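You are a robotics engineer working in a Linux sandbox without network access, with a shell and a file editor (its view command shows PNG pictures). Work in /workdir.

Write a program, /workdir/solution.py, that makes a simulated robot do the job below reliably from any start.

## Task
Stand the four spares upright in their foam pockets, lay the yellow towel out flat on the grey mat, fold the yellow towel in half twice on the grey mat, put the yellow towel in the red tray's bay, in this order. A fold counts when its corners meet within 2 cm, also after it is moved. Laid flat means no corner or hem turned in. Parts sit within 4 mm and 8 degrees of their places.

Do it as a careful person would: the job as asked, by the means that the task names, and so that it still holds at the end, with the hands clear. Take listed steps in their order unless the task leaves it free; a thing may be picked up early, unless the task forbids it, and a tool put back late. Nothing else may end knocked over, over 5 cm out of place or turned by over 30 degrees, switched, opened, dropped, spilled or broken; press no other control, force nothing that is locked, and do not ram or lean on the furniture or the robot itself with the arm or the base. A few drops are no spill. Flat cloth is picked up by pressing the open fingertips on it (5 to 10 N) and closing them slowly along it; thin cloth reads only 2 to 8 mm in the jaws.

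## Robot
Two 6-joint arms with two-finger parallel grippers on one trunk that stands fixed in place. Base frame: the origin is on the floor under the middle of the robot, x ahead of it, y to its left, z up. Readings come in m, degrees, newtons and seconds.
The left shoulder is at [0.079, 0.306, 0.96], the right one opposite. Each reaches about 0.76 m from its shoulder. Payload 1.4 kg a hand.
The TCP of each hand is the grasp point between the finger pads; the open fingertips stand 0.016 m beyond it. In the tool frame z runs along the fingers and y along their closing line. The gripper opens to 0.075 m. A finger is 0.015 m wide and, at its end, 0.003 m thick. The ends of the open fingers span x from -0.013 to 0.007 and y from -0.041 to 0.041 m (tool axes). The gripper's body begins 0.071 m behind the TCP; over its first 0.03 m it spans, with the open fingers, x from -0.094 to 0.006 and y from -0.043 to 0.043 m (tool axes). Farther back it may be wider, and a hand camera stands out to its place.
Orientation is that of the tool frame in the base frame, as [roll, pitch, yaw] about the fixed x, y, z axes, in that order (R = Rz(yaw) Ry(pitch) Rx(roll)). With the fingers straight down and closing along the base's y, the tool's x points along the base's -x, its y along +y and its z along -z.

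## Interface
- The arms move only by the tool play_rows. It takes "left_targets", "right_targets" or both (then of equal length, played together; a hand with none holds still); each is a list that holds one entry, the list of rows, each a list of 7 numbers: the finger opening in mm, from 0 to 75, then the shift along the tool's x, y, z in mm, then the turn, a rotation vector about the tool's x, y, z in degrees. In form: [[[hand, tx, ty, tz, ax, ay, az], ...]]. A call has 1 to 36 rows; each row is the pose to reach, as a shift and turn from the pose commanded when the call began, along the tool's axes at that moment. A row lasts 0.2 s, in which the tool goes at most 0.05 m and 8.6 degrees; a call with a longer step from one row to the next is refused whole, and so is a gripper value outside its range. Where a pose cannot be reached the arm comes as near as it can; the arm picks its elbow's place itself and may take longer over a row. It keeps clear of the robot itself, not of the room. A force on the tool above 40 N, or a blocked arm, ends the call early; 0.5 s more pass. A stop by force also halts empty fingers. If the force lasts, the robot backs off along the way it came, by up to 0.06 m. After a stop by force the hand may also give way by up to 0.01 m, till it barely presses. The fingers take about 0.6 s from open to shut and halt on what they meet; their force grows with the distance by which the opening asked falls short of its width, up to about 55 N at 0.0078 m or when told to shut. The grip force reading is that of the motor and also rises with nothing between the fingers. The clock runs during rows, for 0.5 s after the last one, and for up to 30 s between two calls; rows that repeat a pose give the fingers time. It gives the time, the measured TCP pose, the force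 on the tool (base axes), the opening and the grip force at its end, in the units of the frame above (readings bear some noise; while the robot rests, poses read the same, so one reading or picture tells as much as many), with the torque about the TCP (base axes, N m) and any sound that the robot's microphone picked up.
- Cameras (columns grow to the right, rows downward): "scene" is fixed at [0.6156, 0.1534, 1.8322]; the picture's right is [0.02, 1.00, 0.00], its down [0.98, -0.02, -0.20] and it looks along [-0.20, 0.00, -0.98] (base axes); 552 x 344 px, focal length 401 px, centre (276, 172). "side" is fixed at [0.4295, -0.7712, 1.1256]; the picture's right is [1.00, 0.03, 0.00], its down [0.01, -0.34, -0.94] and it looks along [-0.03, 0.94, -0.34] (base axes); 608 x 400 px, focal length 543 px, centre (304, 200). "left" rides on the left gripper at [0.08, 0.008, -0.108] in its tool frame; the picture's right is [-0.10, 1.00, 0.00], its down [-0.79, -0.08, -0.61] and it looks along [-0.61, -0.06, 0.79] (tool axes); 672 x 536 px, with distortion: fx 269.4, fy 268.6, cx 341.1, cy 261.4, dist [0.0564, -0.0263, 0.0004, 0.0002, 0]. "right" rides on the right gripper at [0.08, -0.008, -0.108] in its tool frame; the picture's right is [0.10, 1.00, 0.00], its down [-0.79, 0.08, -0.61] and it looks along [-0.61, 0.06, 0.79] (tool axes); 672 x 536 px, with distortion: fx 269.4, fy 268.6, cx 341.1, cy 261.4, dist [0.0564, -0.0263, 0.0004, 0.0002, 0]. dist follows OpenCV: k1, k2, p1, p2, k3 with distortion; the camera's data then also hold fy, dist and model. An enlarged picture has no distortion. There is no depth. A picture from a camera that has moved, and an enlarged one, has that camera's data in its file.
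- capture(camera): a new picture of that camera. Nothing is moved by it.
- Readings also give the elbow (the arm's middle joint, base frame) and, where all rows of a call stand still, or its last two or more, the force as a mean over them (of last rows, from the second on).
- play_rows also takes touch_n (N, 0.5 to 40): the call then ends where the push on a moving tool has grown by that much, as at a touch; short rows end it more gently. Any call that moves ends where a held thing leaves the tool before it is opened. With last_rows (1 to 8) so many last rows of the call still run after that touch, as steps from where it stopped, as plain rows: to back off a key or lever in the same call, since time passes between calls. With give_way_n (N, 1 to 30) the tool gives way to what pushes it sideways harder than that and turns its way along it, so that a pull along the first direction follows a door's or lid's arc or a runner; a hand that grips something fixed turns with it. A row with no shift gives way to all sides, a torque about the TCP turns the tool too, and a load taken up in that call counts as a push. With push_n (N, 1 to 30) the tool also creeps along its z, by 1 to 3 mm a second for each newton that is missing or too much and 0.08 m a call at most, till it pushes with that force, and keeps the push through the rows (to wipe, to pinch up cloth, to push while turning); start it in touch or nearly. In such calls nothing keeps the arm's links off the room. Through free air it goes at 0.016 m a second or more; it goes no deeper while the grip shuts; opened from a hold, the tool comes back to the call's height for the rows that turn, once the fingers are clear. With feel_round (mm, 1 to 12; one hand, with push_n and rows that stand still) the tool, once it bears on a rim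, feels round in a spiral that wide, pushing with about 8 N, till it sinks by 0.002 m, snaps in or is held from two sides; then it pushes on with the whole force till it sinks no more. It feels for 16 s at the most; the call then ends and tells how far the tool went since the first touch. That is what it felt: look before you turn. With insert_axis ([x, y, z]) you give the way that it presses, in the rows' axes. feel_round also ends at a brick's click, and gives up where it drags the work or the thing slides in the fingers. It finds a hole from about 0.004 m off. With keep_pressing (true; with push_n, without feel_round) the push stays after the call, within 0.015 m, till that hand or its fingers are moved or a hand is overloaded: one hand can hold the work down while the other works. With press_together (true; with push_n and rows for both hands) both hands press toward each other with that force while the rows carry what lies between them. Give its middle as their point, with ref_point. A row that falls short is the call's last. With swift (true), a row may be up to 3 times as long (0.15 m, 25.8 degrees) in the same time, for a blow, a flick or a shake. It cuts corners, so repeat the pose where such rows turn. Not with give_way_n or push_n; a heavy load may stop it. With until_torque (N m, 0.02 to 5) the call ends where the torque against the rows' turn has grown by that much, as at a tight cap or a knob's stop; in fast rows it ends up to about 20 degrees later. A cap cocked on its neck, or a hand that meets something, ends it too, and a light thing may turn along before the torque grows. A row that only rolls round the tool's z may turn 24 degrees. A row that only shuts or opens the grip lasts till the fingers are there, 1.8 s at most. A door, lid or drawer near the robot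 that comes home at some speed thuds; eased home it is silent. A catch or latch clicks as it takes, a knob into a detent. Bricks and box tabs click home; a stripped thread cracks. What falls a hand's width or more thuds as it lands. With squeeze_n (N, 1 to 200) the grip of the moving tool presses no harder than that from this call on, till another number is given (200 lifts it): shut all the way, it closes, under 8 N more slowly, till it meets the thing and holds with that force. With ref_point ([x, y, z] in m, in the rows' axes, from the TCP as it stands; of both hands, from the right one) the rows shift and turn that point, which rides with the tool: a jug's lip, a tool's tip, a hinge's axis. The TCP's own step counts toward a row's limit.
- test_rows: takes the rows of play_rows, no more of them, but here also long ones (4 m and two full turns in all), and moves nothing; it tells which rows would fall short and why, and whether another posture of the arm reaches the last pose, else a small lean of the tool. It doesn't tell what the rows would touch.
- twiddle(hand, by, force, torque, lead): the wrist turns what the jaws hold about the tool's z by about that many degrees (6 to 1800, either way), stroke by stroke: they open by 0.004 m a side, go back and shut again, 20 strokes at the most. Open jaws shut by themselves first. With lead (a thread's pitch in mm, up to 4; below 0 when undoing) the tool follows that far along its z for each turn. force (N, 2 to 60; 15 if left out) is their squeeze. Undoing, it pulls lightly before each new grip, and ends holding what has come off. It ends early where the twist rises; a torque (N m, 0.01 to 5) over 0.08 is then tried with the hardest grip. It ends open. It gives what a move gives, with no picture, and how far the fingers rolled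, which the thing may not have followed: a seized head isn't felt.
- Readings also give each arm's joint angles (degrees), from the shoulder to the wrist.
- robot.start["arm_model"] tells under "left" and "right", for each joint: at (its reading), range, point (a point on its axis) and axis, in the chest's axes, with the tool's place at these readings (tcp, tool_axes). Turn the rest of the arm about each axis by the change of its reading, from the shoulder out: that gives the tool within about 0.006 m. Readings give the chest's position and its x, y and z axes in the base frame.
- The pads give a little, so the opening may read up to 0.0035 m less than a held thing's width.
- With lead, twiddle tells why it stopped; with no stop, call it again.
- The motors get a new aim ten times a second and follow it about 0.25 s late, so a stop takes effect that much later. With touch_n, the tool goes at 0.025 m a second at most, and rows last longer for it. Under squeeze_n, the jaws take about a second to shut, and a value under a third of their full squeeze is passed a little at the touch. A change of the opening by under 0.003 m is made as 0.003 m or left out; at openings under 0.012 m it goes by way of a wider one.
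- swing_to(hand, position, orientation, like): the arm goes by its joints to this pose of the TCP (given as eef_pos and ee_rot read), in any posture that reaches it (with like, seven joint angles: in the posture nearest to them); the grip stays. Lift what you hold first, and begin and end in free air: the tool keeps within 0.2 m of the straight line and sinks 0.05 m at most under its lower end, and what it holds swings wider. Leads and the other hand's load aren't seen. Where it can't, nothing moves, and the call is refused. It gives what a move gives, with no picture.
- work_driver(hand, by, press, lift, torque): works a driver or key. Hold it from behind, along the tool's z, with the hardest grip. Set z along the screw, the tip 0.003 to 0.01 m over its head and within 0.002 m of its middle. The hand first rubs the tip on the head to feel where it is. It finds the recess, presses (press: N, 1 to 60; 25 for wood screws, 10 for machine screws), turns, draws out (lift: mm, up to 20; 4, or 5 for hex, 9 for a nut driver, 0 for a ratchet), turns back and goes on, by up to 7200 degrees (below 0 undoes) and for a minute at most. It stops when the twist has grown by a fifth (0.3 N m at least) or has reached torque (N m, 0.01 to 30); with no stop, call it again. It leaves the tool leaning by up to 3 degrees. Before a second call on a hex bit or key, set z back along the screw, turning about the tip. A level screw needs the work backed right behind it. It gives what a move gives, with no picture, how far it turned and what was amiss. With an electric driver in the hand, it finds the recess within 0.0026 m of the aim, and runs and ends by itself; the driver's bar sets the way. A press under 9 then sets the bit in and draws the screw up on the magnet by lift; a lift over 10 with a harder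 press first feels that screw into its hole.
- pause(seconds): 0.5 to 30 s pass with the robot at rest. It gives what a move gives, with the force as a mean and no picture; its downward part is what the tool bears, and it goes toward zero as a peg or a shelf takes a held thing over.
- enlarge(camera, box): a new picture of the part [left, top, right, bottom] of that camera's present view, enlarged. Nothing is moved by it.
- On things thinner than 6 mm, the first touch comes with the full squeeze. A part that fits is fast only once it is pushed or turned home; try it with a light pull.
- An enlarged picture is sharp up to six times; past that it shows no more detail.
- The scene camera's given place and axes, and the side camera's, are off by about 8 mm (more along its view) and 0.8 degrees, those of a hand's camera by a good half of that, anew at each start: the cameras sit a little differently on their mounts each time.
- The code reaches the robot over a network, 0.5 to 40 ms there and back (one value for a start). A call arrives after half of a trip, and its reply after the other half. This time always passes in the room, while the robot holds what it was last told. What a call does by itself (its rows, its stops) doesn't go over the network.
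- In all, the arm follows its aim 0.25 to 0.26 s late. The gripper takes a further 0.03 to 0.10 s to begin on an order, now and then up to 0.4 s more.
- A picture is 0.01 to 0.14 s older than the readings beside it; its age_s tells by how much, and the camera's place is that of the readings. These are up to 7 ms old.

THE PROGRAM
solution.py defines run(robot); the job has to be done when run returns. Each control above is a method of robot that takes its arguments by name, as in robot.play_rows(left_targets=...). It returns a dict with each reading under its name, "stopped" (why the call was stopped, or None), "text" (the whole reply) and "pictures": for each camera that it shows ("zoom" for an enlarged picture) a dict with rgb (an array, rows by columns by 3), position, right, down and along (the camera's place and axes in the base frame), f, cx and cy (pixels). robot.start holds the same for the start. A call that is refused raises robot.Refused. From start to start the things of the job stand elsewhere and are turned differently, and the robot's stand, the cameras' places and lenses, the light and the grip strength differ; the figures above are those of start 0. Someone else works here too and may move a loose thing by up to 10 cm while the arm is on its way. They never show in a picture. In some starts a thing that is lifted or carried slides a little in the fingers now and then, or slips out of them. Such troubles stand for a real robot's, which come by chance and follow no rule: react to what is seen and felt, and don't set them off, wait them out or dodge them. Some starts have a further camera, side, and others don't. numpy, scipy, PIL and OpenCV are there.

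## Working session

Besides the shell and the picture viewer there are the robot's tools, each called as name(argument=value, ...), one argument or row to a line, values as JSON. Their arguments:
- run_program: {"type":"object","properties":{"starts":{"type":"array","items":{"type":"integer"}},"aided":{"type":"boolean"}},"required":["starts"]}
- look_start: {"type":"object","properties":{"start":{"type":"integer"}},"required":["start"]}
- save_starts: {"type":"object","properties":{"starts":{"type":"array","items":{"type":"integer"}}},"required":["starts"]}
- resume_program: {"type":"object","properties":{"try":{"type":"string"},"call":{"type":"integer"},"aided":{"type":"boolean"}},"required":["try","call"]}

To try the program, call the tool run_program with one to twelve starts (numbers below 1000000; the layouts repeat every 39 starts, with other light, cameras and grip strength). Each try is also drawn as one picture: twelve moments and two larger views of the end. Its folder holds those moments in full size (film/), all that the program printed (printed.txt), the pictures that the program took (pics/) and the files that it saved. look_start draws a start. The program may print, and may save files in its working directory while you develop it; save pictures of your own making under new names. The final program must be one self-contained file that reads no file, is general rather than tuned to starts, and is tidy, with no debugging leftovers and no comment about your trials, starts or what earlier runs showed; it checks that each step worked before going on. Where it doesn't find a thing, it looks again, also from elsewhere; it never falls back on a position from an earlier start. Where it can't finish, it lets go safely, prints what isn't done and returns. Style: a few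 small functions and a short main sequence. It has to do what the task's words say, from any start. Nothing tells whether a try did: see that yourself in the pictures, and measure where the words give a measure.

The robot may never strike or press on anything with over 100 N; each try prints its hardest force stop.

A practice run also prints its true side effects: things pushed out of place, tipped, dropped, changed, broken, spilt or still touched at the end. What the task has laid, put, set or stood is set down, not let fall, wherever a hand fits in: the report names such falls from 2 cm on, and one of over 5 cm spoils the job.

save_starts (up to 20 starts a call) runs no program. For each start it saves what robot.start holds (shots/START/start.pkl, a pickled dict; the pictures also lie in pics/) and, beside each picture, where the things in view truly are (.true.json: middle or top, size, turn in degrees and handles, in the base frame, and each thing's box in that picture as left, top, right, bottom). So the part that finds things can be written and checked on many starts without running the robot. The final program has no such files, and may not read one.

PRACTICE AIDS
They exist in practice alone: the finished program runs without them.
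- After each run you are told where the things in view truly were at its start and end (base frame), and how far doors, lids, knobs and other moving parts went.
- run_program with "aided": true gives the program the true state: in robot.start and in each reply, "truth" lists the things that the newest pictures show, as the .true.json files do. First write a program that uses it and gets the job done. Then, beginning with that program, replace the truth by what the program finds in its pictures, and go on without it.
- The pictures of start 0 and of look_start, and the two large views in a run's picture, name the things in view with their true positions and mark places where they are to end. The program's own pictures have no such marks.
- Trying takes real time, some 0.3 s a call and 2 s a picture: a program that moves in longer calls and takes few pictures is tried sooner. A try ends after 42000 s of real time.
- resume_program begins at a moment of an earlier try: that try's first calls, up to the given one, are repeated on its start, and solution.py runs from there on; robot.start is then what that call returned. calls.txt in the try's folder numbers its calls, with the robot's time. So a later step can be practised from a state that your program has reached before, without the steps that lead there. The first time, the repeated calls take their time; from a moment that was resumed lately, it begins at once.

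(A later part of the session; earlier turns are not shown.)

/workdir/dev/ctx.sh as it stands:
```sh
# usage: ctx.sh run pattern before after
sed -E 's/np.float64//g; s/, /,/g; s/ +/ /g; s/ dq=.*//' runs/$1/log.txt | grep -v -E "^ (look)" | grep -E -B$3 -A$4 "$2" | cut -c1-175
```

```bash
cd /workdir; for d in runs/030_*; do echo "== $d"; grep -E "^(STEP|SPREAD|TROUBLE|trail|stretch|RESULT|SHORT|STOP|MOVED|FORCED|END)" $d/log.txt | sed -E 's/np.float64//g; s/ \{.*//; s/ \[\(.*//; s/, /,/g' | awk '{printf "%s | ", $0} END {print ""}' | sed -E 's/STEP /\n  /g' | cut -c1-520; done
```

```text
== runs/030_start11

  spread_towel 18.9 | trail 0.46 0.284 2.4 | stretch 0.421 0.41 | TROUBLE no second corner | trail 0.46 0.219 0.8 | trail 0.37 0.311 1.7 | stretch 0.392 0.38 | 
  spread_towel 154.7 | TROUBLE 178.8 the pinch missed the towel or one of its layers | 
  spread_towel 183.4 | trail 0.46 0.235 3.0 | trail 0.37 0.348 1.0 | stretch 0.41 0.389 | trail 0.46 0.27 1.0 | stretch 0.427 0.407 | stretch 0.33 0.311 | 
  spread_towel 344.5 | stretch 0.364 0.351 | 
  spread_towel 383.3 | stretch 0.359 0.345 | 
  fold_away 421.8 | SPREAD fold_away 58 [11,16] | 
  spread_towel 460.4 | trail 0.46 0.264 1.5 | stretch 0.362 0.345 | 
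  spread_towel 525.6 | trail 0.46 0.321 0.8 | stretch 0.464 0.45 | stretch 0.346 0.33 | 
  spread_towel 636.2 | stretch 0.36 0.346 | 
  fold_away 674.8 | SPREAD fold_away 84 [5,8] | END Thu Dec 31 08:41:44 2026 | 
== runs/030_start14

  spread_towel 19.3 | trail 0.46 0.31 0.8 | stretch 0.464 0.459 | stretch 0.358 0.34 | 
  spread_towel 129.2 | stretch 0.347 0.326 | 
  spread_towel 168.6 | stretch 0.377 0.359 | 
  spread_towel 206.7 | TROUBLE 219.1 the hand did not get to the towel's hem | 
  spread_towel 226.6 | stretch 0.361 0.349 | 
  fold_away 267.3 | SPREAD fold_away 51 [6,9] | 
  fold_across 305.1 | FORCED fold_across spread_towel | SPREAD fold_across 56 [4,5,5,7,12,12] | 
  spread_towel 335.0 | trail 0.46 0.262 1.8 | stretch 0.399 0.378 | 
  spread_towel 403.5 | trail 0.46 0.25 2.3 | trail 0.37 0.341 1.5 | stretch 0.388 0.372 | 
  spread_towel 486.2 | trail 0.46 0.288 1.1 | stretch 0.372 0.35 | 
  spread_towel 552.0 | stretch 0.355 0.343 | 
  fold_away 596.2 | SPREAD fold_away 87 [7,8] | 
  fold_across 633.6 | SPREAD fold_across 92 [5,5,7,8,12,13] | END Thu Dec 31 08:33:29 2026 | 
== runs/030_start15

  spread_towel 296.5 | trail 0.46 0.322 0.6 | stretch 0.47 0.462 | stretch 0.38 0.354 | 
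  spread_towel 395.9 | stretch 0.367 0.35 | 
  spread_towel 435.3 | stretch 0.329 0.312 | 
  fold_away 475.2 | SPREAD fold_away 129 [9,11] | 
  fold_across 512.4 | SPREAD fold_across 134 [5,6,9,10,11,13] | 
  turn_bundle 542.7 | SPREAD turn_bundle 137 [5,6,6,6,8,8] | 
  stow 561.6 | SPREAD stow 143 [5,5,8,16,19,20] | RESULT True True 606.0 | END Thu Dec 31 08:11:36 2026 | 
== runs/030_start18
TROUBLE 126.8 the foam is not where it was seen | MOVED (np.True_,np.False_,np.False_) | 
  spread_towel 319.1 | trail 0.46 0.258 3.1 | trail 0.37 0.324 2.2 | stretch 0.346 0.332 | 
  fold_away 390.5 | SPREAD fold_away 130 [2,29] | 
  spread_towel 427.2 | trail 0.46 0.221 1.9 | trail 0.37 0.347 1.7 | STOP 486.4 stopped in row 15 (right hand): the held thing left the tool; the commanded pose is now the measured one [] | TROUBLE 486.4 a move was stopped | RESULT True False 505.1 | END Thu Dec 31 08:02:08 2026 | 
== runs/030_start20

  spread_towel 19.9 | trail 0.46 0.334 1.0 | stretch 0.46 0.445 | stretch 0.332 0.312 | 
  fold_away 128.4 | TROUBLE 128.4 the towel's hem cannot be reached | SPREAD fold_away 29 [269,273] | 
  fold_away 128.4 | TROUBLE 128.4 the towel's hem cannot be reached | SPREAD fold_away 31 [269,273] | 
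  fold_away 128.4 | TROUBLE 128.4 the towel's hem cannot be reached | SPREAD fold_away 33 [269,273] | 
  spread_towel 128.4 | stretch 0.367 0.349 | 
  spread_towel 168.1 | STOP 182.2 stopped in row 12 (right hand): the force on the tool passed its limit at 40 N (the readings are from after the stop); the commanded pose is now the measured one [] | TROUBLE 187.4 a move was stopped | 
  fold_away 195.0 | TROUBLE 217.2 the pinch missed the towel or one of its layers | SPREAD fold_away 45 [267,275] | 
  spread_towel 224.1 | TROUBLE 230.8 the towel is not where it was seen | 
  spread_towel 237.5 | STOP 254.1 stopped in row 5 (right hand): the held thing left the tool; the commanded pose is now the measured one [] | TROUBLE 260.0 a move was stopped | 
  spread_towel 266.2 | TROUBLE 272.9 the towel is not where it was seen | 
  spread_towel 279.9 | STOP 292.8 stopped in row 9 (left hand): the held thing left the tool; the commanded pose is now the measured one [] | TROUBLE 302.6 a move was stopped | 
  fold_away 309.1 | SPREAD fold_away 68 [4,8] | 
  fold_across 346.4 | SPREAD fold_across 73 [4,11,12,13,14,14] | 
  turn_bundle 379.1 | SPREAD turn_bundle 76 [6,13,14,15,16,20] | 
  stow 399.2 | FORCED stow None | SPREAD stow 82 [6,18,19,22,24,24] | 
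  spread_towel 441.9 | trail 0.46 0.272 1.9 | stretch 0.443 0.431 | TROUBLE no second corner | trail 0.46 0.307 1.1 | stretch 0.464 0.445 | stretch 0.309 0.297 | 
  spread_towel 600.2 | stretch 0.317 0.304 | 
  spread_towel 638.0 | TROUBLE 644.7 the towel is not where it was seen | 
  spread_towel 650.9 | stretch 0.459 0.443 | END Thu Dec 31 08:37:42 2026 | 
== runs/030_start23

  spread_towel 18.0 | trail 0.46 0.284 2.4 | stretch 0.39 0.364 | 
  spread_towel 88.0 | stretch 0.34 0.328 | 
  spread_towel 125.3 | stretch 0.366 0.352 | 
  spread_towel 164.3 | stretch 0.361 0.337 | 
  spread_towel 202.9 | stretch 0.327 0.314 | 
  spread_towel 241.0 | stretch 0.357 0.334 | 
  spread_towel 279.3 | stretch 0.325 0.312 | 
  spread_towel 317.5 | stretch 0.356 0.331 | 
  spread_towel 355.2 | stretch 0.34 0.313 | 
  spread_towel 394.1 | stretch 0.352 0.331 | 
  spread_towel 433.1 | stretch 0.341 0.315 | 
  spread_towel 471.6 | stretch 0.353 0.33 | 
  spread_towel 510.4 | stretch 0.365 0.349 | 
  spread_towel 549.4 | stretch 0.337 0.325 | 
  spread_towel 586.8 | stretch 0.333 0.307 | 
  fold_away 625.3 | TROUBLE 625.3 the towel's hem cannot be reached | SPREAD fold_away 81 [274,275] | 
  fold_away 625.3 | TROUBLE 625.3 the towel's hem cannot be reached | SPREAD fold_away 83 [274,275] | 
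  fold_away 625.3 | TROUBLE 625.3 the towel's hem cannot be reached | SPREAD fold_away 85 [274,275] | 
  spread_towel 625.3 | trail 0.46 0.338 0.8 | stretch 0.481 0.47 | stretch 0.364 0.344 | END Thu Dec 31 08:37:12 2026 | 
== runs/030_start24

  spread_towel 252.7 | trail 0.46 0.3 2.0 | stretch 0.429 0.416 | stretch 0.356 0.34 | 
  spread_towel 360.6 | stretch 0.362 0.345 | 
  spread_towel 398.6 | stretch 0.342 0.327 | 
  spread_towel 436.8 | stretch 0.36 0.343 | 
  fold_away 474.6 | SPREAD fold_away 114 [9,18] | RESULT True False 512.7 | END Thu Dec 31 08:03:56 2026 | 
== runs/030_start25

  spread_towel 19.6 | trail 0.46 0.345 1.3 | stretch 0.468 0.452 | stretch 0.332 0.315 | 
  spread_towel 127.2 | stretch 0.394 0.369 | 
  fold_away 165.9 | TROUBLE 185.1 the towel's far corners are not in view | SPREAD fold_away 36 [78,116] | 
  spread_towel 207.9 | trail 0.46 0.268 0.9 | stretch 0.428 0.41 | stretch 0.387 0.364 | 
  spread_towel 316.3 | stretch 0.357 0.332 | 
  fold_away 357.3 | SPREAD fold_away 57 [5,7] | 
  fold_across 394.9 | SPREAD fold_across 62 [4,8,11,12,12,15] | 
  turn_bundle 426.6 | SPREAD turn_bundle 65 [4,6,11,12,13,14] | 
  stow 447.6 | FORCED stow None | SPREAD stow 71 [3,7,13,13,18,19] | 
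  spread_towel 490.6 | trail 0.46 0.308 0.8 | stretch 0.479 0.471 | stretch 0.345 0.331 | 
  spread_towel 610.1 | stretch 0.316 0.291 | 
  spread_towel 651.0 | stretch 0.349 0.323 | 
  fold_away 690.0 | SPREAD fold_away 96 [9,13] | END Thu Dec 31 08:44:18 2026 | 
== runs/030_start46
STOP 94.3 stopped in row 4 (left hand): the held thing left the tool; the commanded pose is now the measured one [] | TROUBLE 100.0 a move was stopped | 
  spread_towel 316.7 | trail 0.46 0.316 2.2 | stretch 0.471 0.46 | stretch 0.357 0.336 | 
  spread_towel 424.1 | stretch 0.475 0.46 | 
  spread_towel 474.8 | trail 0.46 0.357 0.9 | stretch 0.466 0.458 | stretch 0.381 0.358 | 
  spread_towel 576.2 | stretch 0.37 0.358 | 
  fold_away 614.0 | SPREAD fold_away 142 [7,11] | 
  fold_across 651.4 | SPREAD fold_across 146 [6,12] | 
  fold_across 669.4 | SPREAD fold_across 150 [6,12] | 
  fold_across 687.8 | SPREAD fold_across 154 [6,11] | RESULT True False 706.0 | END Thu Dec 31 08:19:51 2026 | 
== runs/030_start52
STOP 181.0 stopped in row 6 (left hand): the arm was blocked; the commanded pose is now the measured one [] | TROUBLE 181.0 a move was stopped | STOP 185.0 stopped in row 6 (left hand): the arm was blocked; the commanded pose is now the measured one [] | TROUBLE 185.0 a move was stopped | STOP 188.9 stopped in row 6 (left hand): the arm was blocked; the commanded pose is now the measured one [] | TROUBLE 188.9 a move was stopped | STOP 192.6 stopped in row 6 (left hand): the force on the tool passed its limit at 40
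== runs/030_start61
TROUBLE 208.9 the solder reel did not get to its pocket | STOP 219.1 stopped in row 5 (left hand): the arm was blocked; the commanded pose is now the measured one [] | TROUBLE 221.4 a move was stopped | TROUBLE 243.5 the solder reel did not get to its pocket | 
  spread_towel 305.6 | STOP 322.5 stopped in row 5 (left hand): the held thing left the tool; the commanded pose is now the measured one [] | TROUBLE 327.6 a move was stopped | 
  spread_towel 334.2 | trail 0.46 0.232 2.0 | trail 0.37 0.342 1.7 | stretch 0.395 0.382 | 
  spread_towel 421.8 | trail 0.46 0.246 0.7 | trail 0.37 0.345 2.1 | stretch 0.424 0.409 | stretch 0.372 0.352 | RESULT True False 531.1 | END Thu Dec 31 08:06:38 2026 | 
== runs/030_start8

  spread_towel 19.6 | trail 0.46 0.302 0.8 | stretch 0.464 0.452 | stretch 0.343 0.32 | 
  spread_towel 127.4 | stretch 0.358 0.343 | 
  spread_towel 166.4 | stretch 0.356 0.344 | 
  spread_towel 208.8 | stretch 0.356 0.34 | 
  spread_towel 247.5 | stretch 0.357 0.346 | 
  spread_towel 286.8 | stretch 0.352 0.339 | 
  spread_towel 325.8 | stretch 0.383 0.356 | 
  fold_away 364.8 | SPREAD fold_away 60 [4,8] | 
  fold_across 403.5 | SPREAD fold_across 65 [2,5,6,7,11,12] | 
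  turn_bundle 434.9 | SPREAD turn_bundle 68 [3,4,6,6,9,10] | 
  stow 455.0 | FORCED stow None | SPREAD stow 74 [3,4,11,14,15,17] | 
  spread_towel 497.9 | trail 0.46 0.219 0.8 | trail 0.37 0.333 0.7 | stretch 0.374 0.356 | END Thu Dec 31 08:25:09 2026 | 
```

```bash
cd /workdir; ls; ls src dev runs; wc -l src/*.py; cat solution.py; cat dev/aid.py
```

```text
dev
mont.py
pics
runs
shots
solution.py
src
start0
v
dev:
__pycache__
aid.py
an1.py
an2.py
an3.py
an4.py
an5.py
bundle.py
cases.py
corner.py
crop.py
ctx.sh
ed.py
exp_stow.py
fake.py
fl.sh
fl2.py
head.py
kin.py
lg.sh
lib.py
mot.py
old_towel.py
poses.pkl
show.py
src_012
src_013
src_015
src_017
src_018
src_021
src_023
src_025
src_026
src_027
src_028
t1.py
t10.py
t11.py
t12.py
t13.py
t14.py
t15.py
t16.py
t17.py
t18.py
t19.py
t2.py
t20.py
t21.py
t22.py
t23.py
t24.py
t25.py
t26.py
t27.py
t28.py
t29.py
t3.py
t30.py
t31.py
t32.py
t33.py
t34.py
t35.py
t36.py
t37.py
t38.py
t39.py
t4.py
t40.py
t41.py
t42.py
t43.py
t44.py
t45.py
t46.py
t47.py
t48.py
t49.py
t5.py
t50.py
t51.py
t52.py
t53.py
t54.py
t55.py
t56.py
t57.py
t58.py
t59.py
t6.py
t60.py
t61.py
t7.py
t8.py
t9.py
top.py
vis0.py
zoomv.py

runs:
003_start0
004_start0
005_start12
005_start19
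005_start9
006_start0
006_start1
006_start14
006_start17
006_start2
006_start3
006_start4
006_start5
006_start6
006_start7
006_start8
006_start9
007_start1
007_start12
007_start19
007_start5
007_start9
008_start1
008_start12
008_start19
008_start3
008_start4
008_start9
009_start1
009_start11
009_start12
009_start14
009_start16
009_start19
009_start24
009_start3
009_start4
009_start5
009_start6
009_start9
010_start12
010_start19
010_start5
010_start9
011_start0
011_start16
011_start17
011_start6
012_start14
012_start16
012_start17
012_start19
012_start2
012_start6
012_start7
012_start9
013_start13
013_start14
013_start16
013_start17
013_start19
013_start2
013_start21
013_start22
013_start3
013_start6
013_start7
013_start9
014_start9
015_start0
015_start1
015_start12
015_start13
015_start14
015_start19
015_start2
015_start21
015_start22
015_start3
015_start5
015_start9
016_start1
016_start12
016_start14
016_start19
016_start2
016_start9
017_start0
017_start1
017_start10
017_start16
017_start19
017_start2
017_start22
017_start3
017_start4
017_start6
017_start7
017_start9
018_start0
018_start1
018_start13
018_start14
018_start16
018_start17
018_start19
018_start2
018_start4
018_start6
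018_start7
018_start9
019_start1
020_start16
021_start16
022_start16
023_start16
024_start0
024_start1
024_start10
024_start12
024_start14
024_start17
024_start2
024_start3
024_start5
024_start6
024_start7
024_start9
026_start12
026_start13
026_start17
026_start2
026_start41
026_start45
026_start48
026_start51
026_start6
026_start80
026_start84
026_start9
027_start39
027_start40
027_start41
027_start42
027_start44
027_start46
027_start48
027_start49
027_start52
027_start53
027_start58
027_start61
030_start11
030_start14
030_start15
030_start18
030_start20
030_start23
030_start24
030_start25
030_start46
030_start52
030_start61
030_start8

src:
a_base.py
b_sight.py
c_arm.py
d_room.py
e_spare_sight.py
f_spare_plans.py
g_spare_moves.py
h_outline.py
i_cloth.py
j_towel.py
k_folds.py
l_main.py
   128 src/a_base.py
   226 src/b_sight.py
   366 src/c_arm.py
    65 src/d_room.py
   221 src/e_spare_sight.py
   139 src/f_spare_plans.py
   275 src/g_spare_moves.py
   103 src/h_outline.py
   198 src/i_cloth.py
   187 src/j_towel.py
   124 src/k_folds.py
    98 src/l_main.py
  2130 total
import glob, traceback
for _f in sorted(glob.glob('/workdir/src/[a-z]_*.py'))+['/workdir/dev/aid.py']: exec(compile(open(_f).read(),_f,'exec'))
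_run=run; _next=next_step; FORCE=[]
def next_step(rig, outline, steps, covered):
    step=_next(rig, outline, steps, covered)
    if FORCE and steps[-1] and steps[-1].__name__==FORCE[0]:
        note('FORCED', steps[-1].__name__, step and step.__name__); FORCE.append(FORCE.pop(0)); return spread_towel
    return step
def run(robot):
    global LIMIT
    LIMIT=700; k=which(robot)
    note('WALL',time.ctime(),k,P)
    try:
        if k in (8,11,20,23,25,14):
            FORCE[:]=['stow','fold_across'][::1 if k in (8,20,25) else -1]
            rig=Rig(robot); rig.get_bearings(); survey(rig); put_towel_away(rig)
        else: _run(robot)
    except Exception: note('END',traceback.format_exc())
    note('END',time.ctime())
LOOKS=False
def which(robot):
    import glob,json
    p=robot.start['pictures']; f=p.get('scene',p.get('zoom'))['position']
    for d in glob.glob('/workdir/shots/*/pics/000_scene.json'):
        if np.allclose(json.load(open(d))['position'],f,atol=1e-4): return int(d.split('/')[3])
def to_bench(rig,P):
    M=np.array(rig.truth['grey mat']['top']); return rig.bench.mat.centre+(np.array(P)-M)@rig.bench.mat.axes.T
def report(rig,o):
    b=o.box(); s=f"box {(b.size*1000).round()} at {((b.centre-rig.bench.mat.centre)[:2]*1000).round()} yaw {np.degrees(b.yaw):.1f} area {o.area/np.prod(TOWEL_SIZE):.3f}"
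    t=getattr(rig,'truth',{}).get('yellow towel')
    if t:
        C=to_bench(rig,t['own_corners']); s+=f" TRUE {np.round((C-rig.bench.mat.centre)*1000).astype(int).tolist()} open {t['lies_open']} d01,12,23,30,02,13={[round(1000*norm((C[i]-C[j])[:2])) for i,j in ((0,1),(1,2),(2,3),(3,0),(0,2),(1,3))]}"
    note('TOWEL',rig.kept,rig.t,s)
def rel(rig,p): return np.round((p-rig.bench.mat.centre)*1000).astype(int).tolist()
def glance(rig,tag):
    rig.call('enlarge',camera='scene',box=[0,0,*rig.scene['rgb'].shape[1::-1]])
    t=getattr(rig,'truth',{}).get('yellow towel')
    if t: note('GLANCE',tag,rig.t,rel(rig,to_bench(rig,t['own_corners'])),{h:(rel(rig,a.pose[0]),a.width) for h,a in rig.arm.items() if a.opening==0})
def true_part(rig,name):
    t=rig.truth[name]; return to_bench(rig,t['centre']),t
LIMIT=600; TRIALS=4; MIN_TRIALS=1; RNG=np.random.default_rng(); P=dict(gap=.007,press=7.0,push=3.0,scoop=.44,loose=.001,tab1={'left':.0195,'right':.0155},shear=.006,short1={'left':-.002,'right':.0115},away=((.004,.007),(.008,.016),(.016,.035),(.016,.06)),wide=.03,tolerance=.016,reach1=.235,arch1=((.2,.5),(.5,.48),(.78,.3),(.93,.15)),lean1=.5,end1=.011,
  inset2=.062,tab2=.030,short2=.015,aside2=0.005,reach2=.33,arch2=((.2,.3),(.5,.5),(.75,.38),(.93,.14)),lean2=.95,end2=.019,
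  inset3=.028,tab3=.040,undo=.005,lean3=.78,goal3=0.008,lifting=((.2,.36),(.45,.8),(.55,1.38)),laying=((.95,1.38),(.95,1.05),(.85,.88),(.5,.58),(.1,.24),(0,.12)),pat=.024,patn=4.0,under=.012,excess=.022,fill=.86)
TN={'crimp box':'crimp box','flux jar':'flux jar','solder reel':'small solder reel','capacitor':'white run capacitor'}
def tell(rig,tag,spare=None):
    for s in [spare] if spare else rig.spares:
        t=getattr(rig,'truth',{}).get(TN[s.name]); line=f"{tag} {s.name} t={rig.t} "
        if s.pose: line+=f"at {s.pose[0].round(3)} tilt {np.degrees(tilt(s.pose[1][:,2])):.1f} seat {((s.pose[0]-s.seat(rig.bench.foam.pose)[0])*1000).round(1)} {s.seated}"
        else: line+='NOT FOUND'
        if t and 'grey mat' in rig.truth:
            c=to_bench(rig,t['centre']); line+=f" | true tilt {t['tilt']} foot {t['foot_top_z'][0]}"
            line+=f" err {((s.pose[0]+s.pose[1][:,2]*(.003 if s.name=='capacitor' else 0)-c)*1000).round(1)}" if s.pose else f" at {c}"
        note('SPARE',line)
def trial_report(move,foam,toe,way,before,n):
    s,a=move.spare,move.arm; off,R=compose(inverse(s.seat(foam)),s.pose); w=move.target[1]@unit(toe); t=getattr(move.rig,'truth',{}).get(TN[s.name],{})
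    note('TRIAL',s.name.split()[-1],'ok' if s.is_sunk(foam) else 'BAD',f"true {t.get('foot_top_z',[0])[0]} {t.get('tilt')} sq {s.squeeze} dirtool {np.degrees(bearing(a.pose[1].T@w)):.0f} dirout {np.degrees((bearing(w)-bearing(a.pose[0]-a.base)+np.pi)%(2*np.pi)-np.pi):.0f} n {n} dz {1000*(a.pose[0]-way[-1][0])[2]:.1f} off {(off*1000).round(1)} tilt {np.degrees(tilt(R[:,2])):.1f} yaw {np.degrees(np.arcsin(R[0,1])):.1f} slip {np.degrees(norm(angle_of(before[1].T@move.grasp[1])[:2])):.1f}")
def revive(robot,run,n):
    """A rig for a resumed try, from the n-th kept view of that run."""
    k=pickle.load(open(glob.glob(f'/workdir/runs/{run}/v{n:03d}_*.pkl')[0],'rb')); now=robot.start; r=copy.copy(robot)
    class R:
        start=pickle.load(open(f"/workdir/shots/{run.split('start')[1]}/start.pkl",'rb'))
        def __getattr__(s,name): return getattr(robot,name)
    rig=Rig(R()); B=rig.bench=Bench.__new__(Bench); B.eye=k['bench']['eye']; rig.kept=n; rig.truth=k['truth']; rig.t=k['t']
    for name in ('mat','tray','board'): setattr(B,name,Rect(*k['bench'][name]))
    v=View(rig.scene,B.eye); B.grey=v.find_grey(B.mat.centre,0.42)
    for h,a in rig.arm.items():
        a.error=k['arms'][h]['error']; a.true=Chain(a.start,h,a.error[:12]); a.doubt=spread([.005]*6,[.002]*3,[.002]*3,[.0005]*3,[.002]*3)
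    rig.call('pause',seconds=0.5)
    for h,a in rig.arm.items():
        p,Rm=a.command=raised(a.reading,0.005); a.opening=a.width
        rig.call('swing_to',hand=h,position=(p-FINGERTIP*Rm[:,2]).tolist(),like=a.angles,orientation=Rotation.from_matrix(Rm).as_euler('xyz',degrees=True).tolist()); a.aim=a.pose; a.q_seen=a.q
    rig.terrain=Terrain(B,rig.spares); return rig
VARIANTS=[]
def inspect(rig,last,outline):
    t=getattr(rig,'truth',{}).get('yellow towel')
    if t and last in (fold_away,fold_across,turn_bundle,stow):
        C=to_bench(rig,t['own_corners']); D=[norm((a-b)[:2]) for a,b in itertools.combinations(C,2)]
        note('SPREAD',last.__name__,rig.kept,[round(1000*d) for d in sorted(D)][:2 if max(D)>.15 else 6],{k:P[k] for k in (VARIANTS[0] if VARIANTS else ())})
    if last is fold_away and VARIANTS: VARIANTS.append(VARIANTS.pop(0)); P.update(VARIANTS[0])
def measured(rig,corner,layers,seen,points):
    t=getattr(rig,'truth',{}).get('yellow towel'); true=None
    if t:
        C=sorted(to_bench(rig,t['own_corners']),key=lambda p:norm(p-corner))[:layers]; true=round(1000*max(norm((a-b)[:2]) for a in C for b in C))
    note('MISFIT',rig.kept,layers,'true',true,'seen',round(1000*seen),'with covered',round(1000*max(norm((p-q)[:2]) for p in points for q in points)),rel(rig,np.array(points)))
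```

```bash
cd /workdir; cat src/a_base.py src/b_sight.py
```

```text
"""Stands four spares in their foam pockets, then spreads, folds and stows the yellow towel."""
import contextlib
import copy
import functools
import itertools

import cv2
import numpy as np
from scipy import ndimage
from scipy.optimize import lsq_linear
from scipy.spatial.transform import Rotation
import pickle, time  #dbg
LOG = []  #dbg
def note(*words):  #dbg
    if not LOG: LOG.append(open('log.txt', 'a', buffering=1)); np.set_printoptions(precision=4, suppress=True, linewidth=220)  #dbg
    print(*words, file=LOG[0])  #dbg

HANDS = ("left", "right")
SIDE, OTHER = {"left": 1, "right": -1}, {"left": "right", "right": "left"}
X, Y, Z = np.eye(3)

# Sizes in metres.
TABLE, TABLE_SIZE, TABLE_SHIFT = 0.735, (0.58, 1.2), 0.05
MAT_SIZE = (0.45, 0.70)
TRAY_SIZE, TRAY_RIM = (0.36, 0.23), TABLE + 0.030
BAY_SIZE, BAY_SHIFT, BAY_FLOOR = (0.27, 0.224), 0.042, TABLE + 0.004
FOAM_SIZE, FOAM_SHIFT, FOAM_TOP, POCKET_FLOOR = (0.084, 0.224), -0.135, TABLE + 0.020, TABLE + 0.006
BOARD_SIZE, BOARD_TOP = (0.32, 0.13), TABLE + 0.009
DECK_SIZE, DECK_TOP, TRAVEL = (0.35, 0.88), 0.865, 0.91
FINGERTIP = 0.016


class Trouble(Exception):
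    """A step could not be done."""


# ---------------------------------------------------------------- geometry

def norm(v):
    return float(np.linalg.norm(v))


def first(items):
    return items[0]


def unit(v):
    return np.asarray(v, float) / max(norm(v), 1e-9)


def turn(vector):
    return cv2.Rodrigues(np.asarray(vector, float))[0]


def angle_of(R):
    return Rotation.from_matrix(R).as_rotvec()


def aligned(a, b):
    """The least turn that brings direction a to direction b."""
    return turn(unit(np.cross(a, b)) * np.arctan2(norm(np.cross(a, b)), a @ b))


def heading(yaw):
    return np.array([np.cos(yaw), np.sin(yaw), 0.0])


def bearing(v):
    return float(np.arctan2(v[1], v[0]))


def at_height(p, z):
    return np.array([p[0], p[1], z], float)


def tilt(axis):
    return float(np.arccos(np.clip(axis[2], -1, 1)))


def compose(a, b):
    """Pose b, which is given in the frame of pose a, in the base frame."""
    return a[0] + a[1] @ b[0], a[1] @ b[1]


def inverse(pose):
    return -pose[1].T @ pose[0], pose[1].T


def placed(pose, points):
    return pose[0] + points @ pose[1].T


def raised(pose, height):
    return pose[0] + height * Z, pose[1]


def shifted(pose, change, pivot):
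    """A pose moved by change[:3] and turned about the pivot by change[3:]."""
    Q = turn(change[3:])
    return pivot + change[:3] + Q @ (pose[0] - pivot), Q @ pose[1]


def hand_down(closing, pitch=0.0):
    """The tool with its fingers down and closing along a level line, pitched about that line."""
    y = unit(at_height(closing, 0))
    return turn(-y * pitch) @ np.c_[np.cross(y, -Z), y, -Z]


class Rect:
    """A level rectangle; its first axis points along yaw."""

    def __init__(self, centre, yaw, size):
        self.centre, self.yaw, self.size = np.array(centre, float), yaw, np.array(size, float)
        self.axes = turn(Z * yaw)
        self.pose = self.centre, self.axes

    def point(self, a, b, up=0.0):
        return self.centre + self.axes @ [a, b, up]

    def local(self, points):
        return (np.asarray(points) - self.centre) @ self.axes

    def outside(self, points):
        """How far points lie beyond the outline; negative inside."""
        return (np.abs(self.local(points)[..., :2]) - self.size / 2).max(-1)

    def corners(self):
        return np.array([self.point(*self.size * signs / 2) for signs in ((-1, -1), (1, -1), (1, 1), (-1, 1))])


# ---------------------------------------------------------------- pictures

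GREY, DARK, WHITE, WOOD, RED, PALE, YELLOW, AMBER, GREEN, NAVY, BLUE, UNSEEN = (1 << i for i in range(12))
DULL, ANY = GREY | DARK | WHITE, UNSEEN - 1


class View:
    """A picture with its camera, and a colour class for each pixel."""

    def __init__(self, picture, pose=None):
        self.picture, self.rgb = picture, picture["rgb"].astype(np.float32)
        self.pose = pose or self.stated_pose(picture)
        self.focal = np.array([picture["f"], picture.get("fy", picture["f"])])
        self.middle = np.array([picture["cx"], picture["cy"]]) - 0.5
        self.dist = np.array(picture.get("dist", np.zeros(5)), float)
        self.limit = np.array(self.rgb.shape[1::-1]) - 1

    @staticmethod
    def stated_pose(picture):
        u, _, v = np.linalg.svd(np.c_[picture["right"], picture["down"], picture["along"]])
        return np.array(picture["position"], float), u @ v

    def project(self, points, pose=None):
        eye, R = pose or self.pose
        P = (np.asarray(points, float) - eye) @ R
        flat = np.clip(P[..., :2] / np.maximum(P[..., 2:], 1e-6), -3, 3)
        x, y = flat[..., 0], flat[..., 1]
        r = np.minimum(x * x + y * y, 2.8)
        k1, k2, p1, p2, _ = self.dist
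        g = 1 + k1 * r + k2 * r * r
        bent = [x * g + 2 * p1 * x * y + p2 * (r + 2 * x * x), y * g + p1 * (r + 2 * y * y) + 2 * p2 * x * y]
        return np.stack(bent, -1) * self.focal + self.middle

    def rays(self, pixels):
        K = np.array([[self.focal[0], 0, self.middle[0]], [0, self.focal[1], self.middle[1]], [0, 0, 1]])
        flat = cv2.undistortPoints(np.asarray(pixels, float).reshape(-1, 1, 2), K, self.dist).reshape(-1, 2)
        return np.c_[flat, np.ones(len(flat))] @ self.pose[1].T

    def on_level(self, pixels, z):
        rays = self.rays(pixels)
        return self.pose[0] + rays * ((z - self.pose[0][2]) / rays[:, 2])[:, None]

    def holds(self, pixels, margin=0):
        return ((pixels >= margin) & (pixels <= self.limit - margin)).all(-1)

    def sample(self, image, pixels):
        at = np.asarray(pixels, np.float32)
        grid = at.reshape(-1, at.shape[-2], 2)
        values = cv2.remap(image, grid[..., 0], grid[..., 1], cv2.INTER_LINEAR, borderMode=cv2.BORDER_REPLICATE)
        return values.reshape(at.shape[:-1] + image.shape[2:])

    def classes_at(self, pixels):
        i = np.clip(np.rint(pixels), 0, self.limit).astype(int)
        return np.where(self.holds(pixels), self.classes[i[..., 1], i[..., 0]], UNSEEN)

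    def share(self, rect, colours):
        """How much of a rectangle shows in these colours."""
        points = placed(rect.pose, level_grid(0 * Z, rect.size, 0.005))
        return np.mean(self.classes_at(self.project(points)) & colours > 0)

    def tones(self):
        light = np.log(cv2.GaussianBlur(self.rgb, (0, 0), 0.8) + 4)
        return np.dstack([light[..., 0] - light[..., 1], light[..., 2] - light[..., 1], light[..., 1]])

    def find_grey(self, centre, size):
        """The tone of the mat, which is sought in a square round the centre."""
        pixels = self.project(level_grid(centre, (size, size), 0.016).reshape(-1, 3))
        seen = self.sample(self.tones(), pixels)[self.holds(pixels)]
        seen = seen[(np.abs(seen[:, 0] + 0.06) < 0.15) & (seen[:, 1] > -0.08) & (seen[:, 1] < 0.4)]
        if len(seen) < 10:
            raise Trouble("the mat is not in view")
        return np.median(seen[seen[:, 2] > np.percentile(seen[:, 2], 90) - 0.45], 0)

    def classify(self, grey):
        """Sorts the pixels by their colour relative to that of the mat."""
        self.grey, self.tone = grey, self.tones() - np.float32(grey)
        red, blue, bright = self.tone.transpose(2, 0, 1)
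        rules = {RED: (red > 0.5) & (blue > -0.5) & (bright + red > -1.2), YELLOW: (blue < -0.6) & (red > 0.05),
                 AMBER: (blue < -0.47) & (red > 0.25), GREEN: (red < -0.45) & (blue < -0.25),
                 BLUE: (blue > 0.3) & (blue + 0.55 * red > 0.21) | (blue > 0.42),
                 NAVY: (blue > 0.18) & (red < -0.13), DARK: bright < -0.8, PALE: (red < -0.06) & (blue < -0.05),
                 WOOD: (blue < -0.19) & (red > 0.04), WHITE: (blue < 0.25 * (bright - 0.3).clip(-0.2)) & (red < 0.14)}
        self.classes = np.select(list(rules.values()), list(rules), GREY).astype(np.int16)
        return self

    def edge_offsets(self, pixels, normals, inner, outer, reach):
        """How far along each normal the picture changes from the inner colours to the outer ones.

        Where the outer colours include the inner ones, it has to get brighter."""
        steps = np.arange(-reach - 4, reach + 5)
        probes = pixels[:, None] + steps[None, :, None] * normals[:, None]
        classes, colours = self.classes_at(probes), self.sample(self.rgb, probes)
        before, after = classes & inner[:, None] > 0, classes & outer[:, None] > 0
        slope = np.zeros(classes.shape)
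        slope[:, 1:-1] = np.linalg.norm(colours[:, 2:] - colours[:, :-2], axis=2)
        score = slope / (1 + (steps / (0.7 * reach + 1)) ** 2)
        score[:, 4:-4] *= before[:, 1:-7] & before[:, 2:-6] & after[:, 6:-2] & after[:, 7:-1]
        score[:, 1:-1] *= (inner & ~outer > 0)[:, None] | (colours[:, 2:, 1] > colours[:, :-2, 1])
        rows, peak = np.arange(len(pixels)), score[:, 4:-4].argmax(1) + 4
        a, b, c = (slope[rows, peak + k] for k in (-1, 0, 1))
        return steps[peak] + np.clip(0.5 * (a - c) / np.minimum(a - 2 * b + c, -1e-3), -1, 1), score[rows, peak] > 3


def level_grid(centre, size, step):
    a, b = (np.arange(-s / 2, s / 2 + 1e-6, step) for s in size)
    return centre + np.stack(np.meshgrid(a, b, [0], indexing="ij"), -1)[:, :, 0]


def outline(rect, inner, outer, eye=None, heights=(TABLE,) * 4, step=0.008):
    """Edge samples of a rectangle: rows of point, step to the next, inner and outer colours.

    With an eye, the sides that face it are taken at these heights."""
    rows, corners = [], rect.corners()
    for a, b, height in zip(corners, np.roll(corners, -1, 0), heights):
        points = np.linspace(a, b, round(norm(b - a) / step + 0.1))[1:-1]
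        if eye is not None and (eye - a) @ np.cross(b - a, Z) > 0:
            points[:, 2] = height
        rows.append(np.c_[points, np.tile([*(points[1] - points[0]), inner, outer], (len(points), 1))])
    return np.vstack(rows)


def tray_edges(tray, eye, step=0.008):
    foam = Rect(at_height(tray.point(FOAM_SHIFT, 0), FOAM_TOP), tray.yaw, FOAM_SIZE)
    return np.vstack([outline(tray, RED, DULL | WOOD, eye, step=step),
                      outline(foam, DULL, RED, eye, (TRAY_RIM, BAY_FLOOR, TRAY_RIM, TRAY_RIM), step)])


def fit_edges(view, model, prior, reaches):
    """Finds the parameters with which model(parameters), a camera pose and edge samples, fits the view.

    Returns them with their covariance and the indices of the samples that agree."""
    x, stiffness = np.zeros(len(prior)), np.linalg.inv(prior)
    for reach in reaches:
        pose, edges = model(x)
        pixels = view.project(edges[:, :3], pose)
        along = view.project(edges[:, :3] + 0.1 * edges[:, 3:6], pose) - pixels
        normals = along[:, ::-1] * [-1, 1] / np.linalg.norm(along, axis=1, keepdims=True).clip(1e-9)
        offsets, found = view.edge_offsets(pixels, normals, *edges[:, 6:].T.astype(int), reach)
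        nudged = (model(x + d) for d in np.eye(len(x)) * 1e-6)
        moves = [((view.project(e[:, :3], p) - pixels) * normals).sum(1) / 1e-6 for p, e in nudged]
        misfit, J, step = -offsets[found], np.transpose(moves)[found], np.zeros(len(x))
        for share in (0.5, 0.35, 0.25, 0.18, 0.18):
            error, scale = misfit + J @ step, max(0.6, reach * share)
            weight = 1 / (2 * scale * (1 + (error / scale) ** 2)) ** 2
            H = J.T @ (J * weight[:, None]) + stiffness
            step -= np.linalg.solve(H, J.T @ (weight * error) + stiffness @ (x + step))
        x = x + step
    return x, np.linalg.inv(H), np.flatnonzero(found)[np.abs(misfit + J @ step) < 0.4 * reach]


def spread(*sigmas):
    return np.diag(np.hstack(sigmas).astype(float) ** 2)


def find_rect(view, size, z, own, around):
    """The rectangle of this size, in front of the robot, that best holds its own colours within the others."""
    step, rim = 0.005, 7
    centre = np.array([0.45, 0.1, z])
    cells = np.rint(np.array(size) / step).astype(int)
    best = -np.inf, None
    for yaw in np.radians(np.arange(-60, 61, 3)):
        grid = centre + level_grid(np.zeros(3), (1.4, 1.4), step) @ turn(Z * yaw).T
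        classes = view.classes_at(view.project(grid))
        score = ((classes & own > 0).astype(np.float32) - (classes & around > 0)) * (grid[..., 0] > 0.17)
        inside, ringed = (cv2.boxFilter(score, -1, tuple((cells + k)[::-1].tolist()), normalize=False,
                                        borderType=cv2.BORDER_CONSTANT) for k in (0, 2 * rim))
        total = inside - (ringed - inside).clip(0) - 0.7 * (ringed - inside).clip(max=0)
        peak = np.unravel_index(total.argmax(), total.shape)
        if total[peak] > best[0]:
            best = total[peak], Rect(grid[peak], yaw, size)
    return best[1]


class Bench:
    """Where the mat, the tray and the board lie, and where the scene camera truly is."""

    def __init__(self, picture):
        view = View(picture)
        view.classify(view.find_grey([0.45, 0.1, TABLE], 0.5))
        self.mat = find_rect(view, MAT_SIZE, TABLE, GREY, WOOD)
        self.grey = view.classify(view.find_grey(self.mat.centre, 0.42)).grey
        self.eye = view.pose
        self.find_loose(view)
        self.refine(view, camera=1.0)

    def follow(self, view):
        """Finds the tray and the board anew if a scene view no longer shows them where they were."""
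        strange = (view.share(self.bay, WOOD | GREY) > 0.1, view.share(self.board, WOOD | GREY) > 0.15,
                   view.share(self.foam, RED | WOOD) > 0.15)
        if any(strange):
            note("MOVED", strange)  #dbg
            self.find_loose(view)
        self.refine(view, camera=0.01)

    def find_loose(self, view):
        bay = find_rect(view, np.add(BAY_SIZE, 0.006), TRAY_RIM - 0.012, RED, DULL | WOOD)
        self.tray = Rect(at_height(bay.point(-BAY_SHIFT, 0), TRAY_RIM), bay.yaw, TRAY_SIZE)
        self.board = find_rect(view, BOARD_SIZE, BOARD_TOP, PALE, GREY | WOOD)

    @property
    def foam(self):
        return Rect(at_height(self.tray.point(FOAM_SHIFT, 0), FOAM_TOP), self.tray.yaw, FOAM_SIZE)

    @property
    def bay(self):
        return Rect(at_height(self.tray.point(BAY_SHIFT, 0), BAY_FLOOR), self.tray.yaw, BAY_SIZE)

    def edges(self, eye, rects=None):
        mat, tray, board = rects or (self.mat, self.tray, self.board)
        return np.vstack([outline(mat, DULL, WOOD), outline(board, PALE | WHITE, GREY | DARK | WOOD),
                          tray_edges(tray, eye)])

    def refine(self, view, camera):
        def guess(x):
            rects = [Rect(r.centre + [a, b, 0], r.yaw + c, r.size)
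                     for r, (a, b, c) in zip((self.mat, self.tray, self.board), x[6:].reshape(3, 3))]
            return shifted(self.eye, x[:6], self.eye[0]), rects

        def model(x):
            pose, rects = guess(x)
            return pose, self.edges(self.eye[0], rects)

        prior = spread([0.01 * camera] * 3, [0.014 * camera] * 3, [0.02, 0.02, 0.05] * 3)
        self.eye, (self.mat, self.tray, self.board) = guess(fit_edges(view, model, prior, (12, 8, 5, 3, 3))[0])
```

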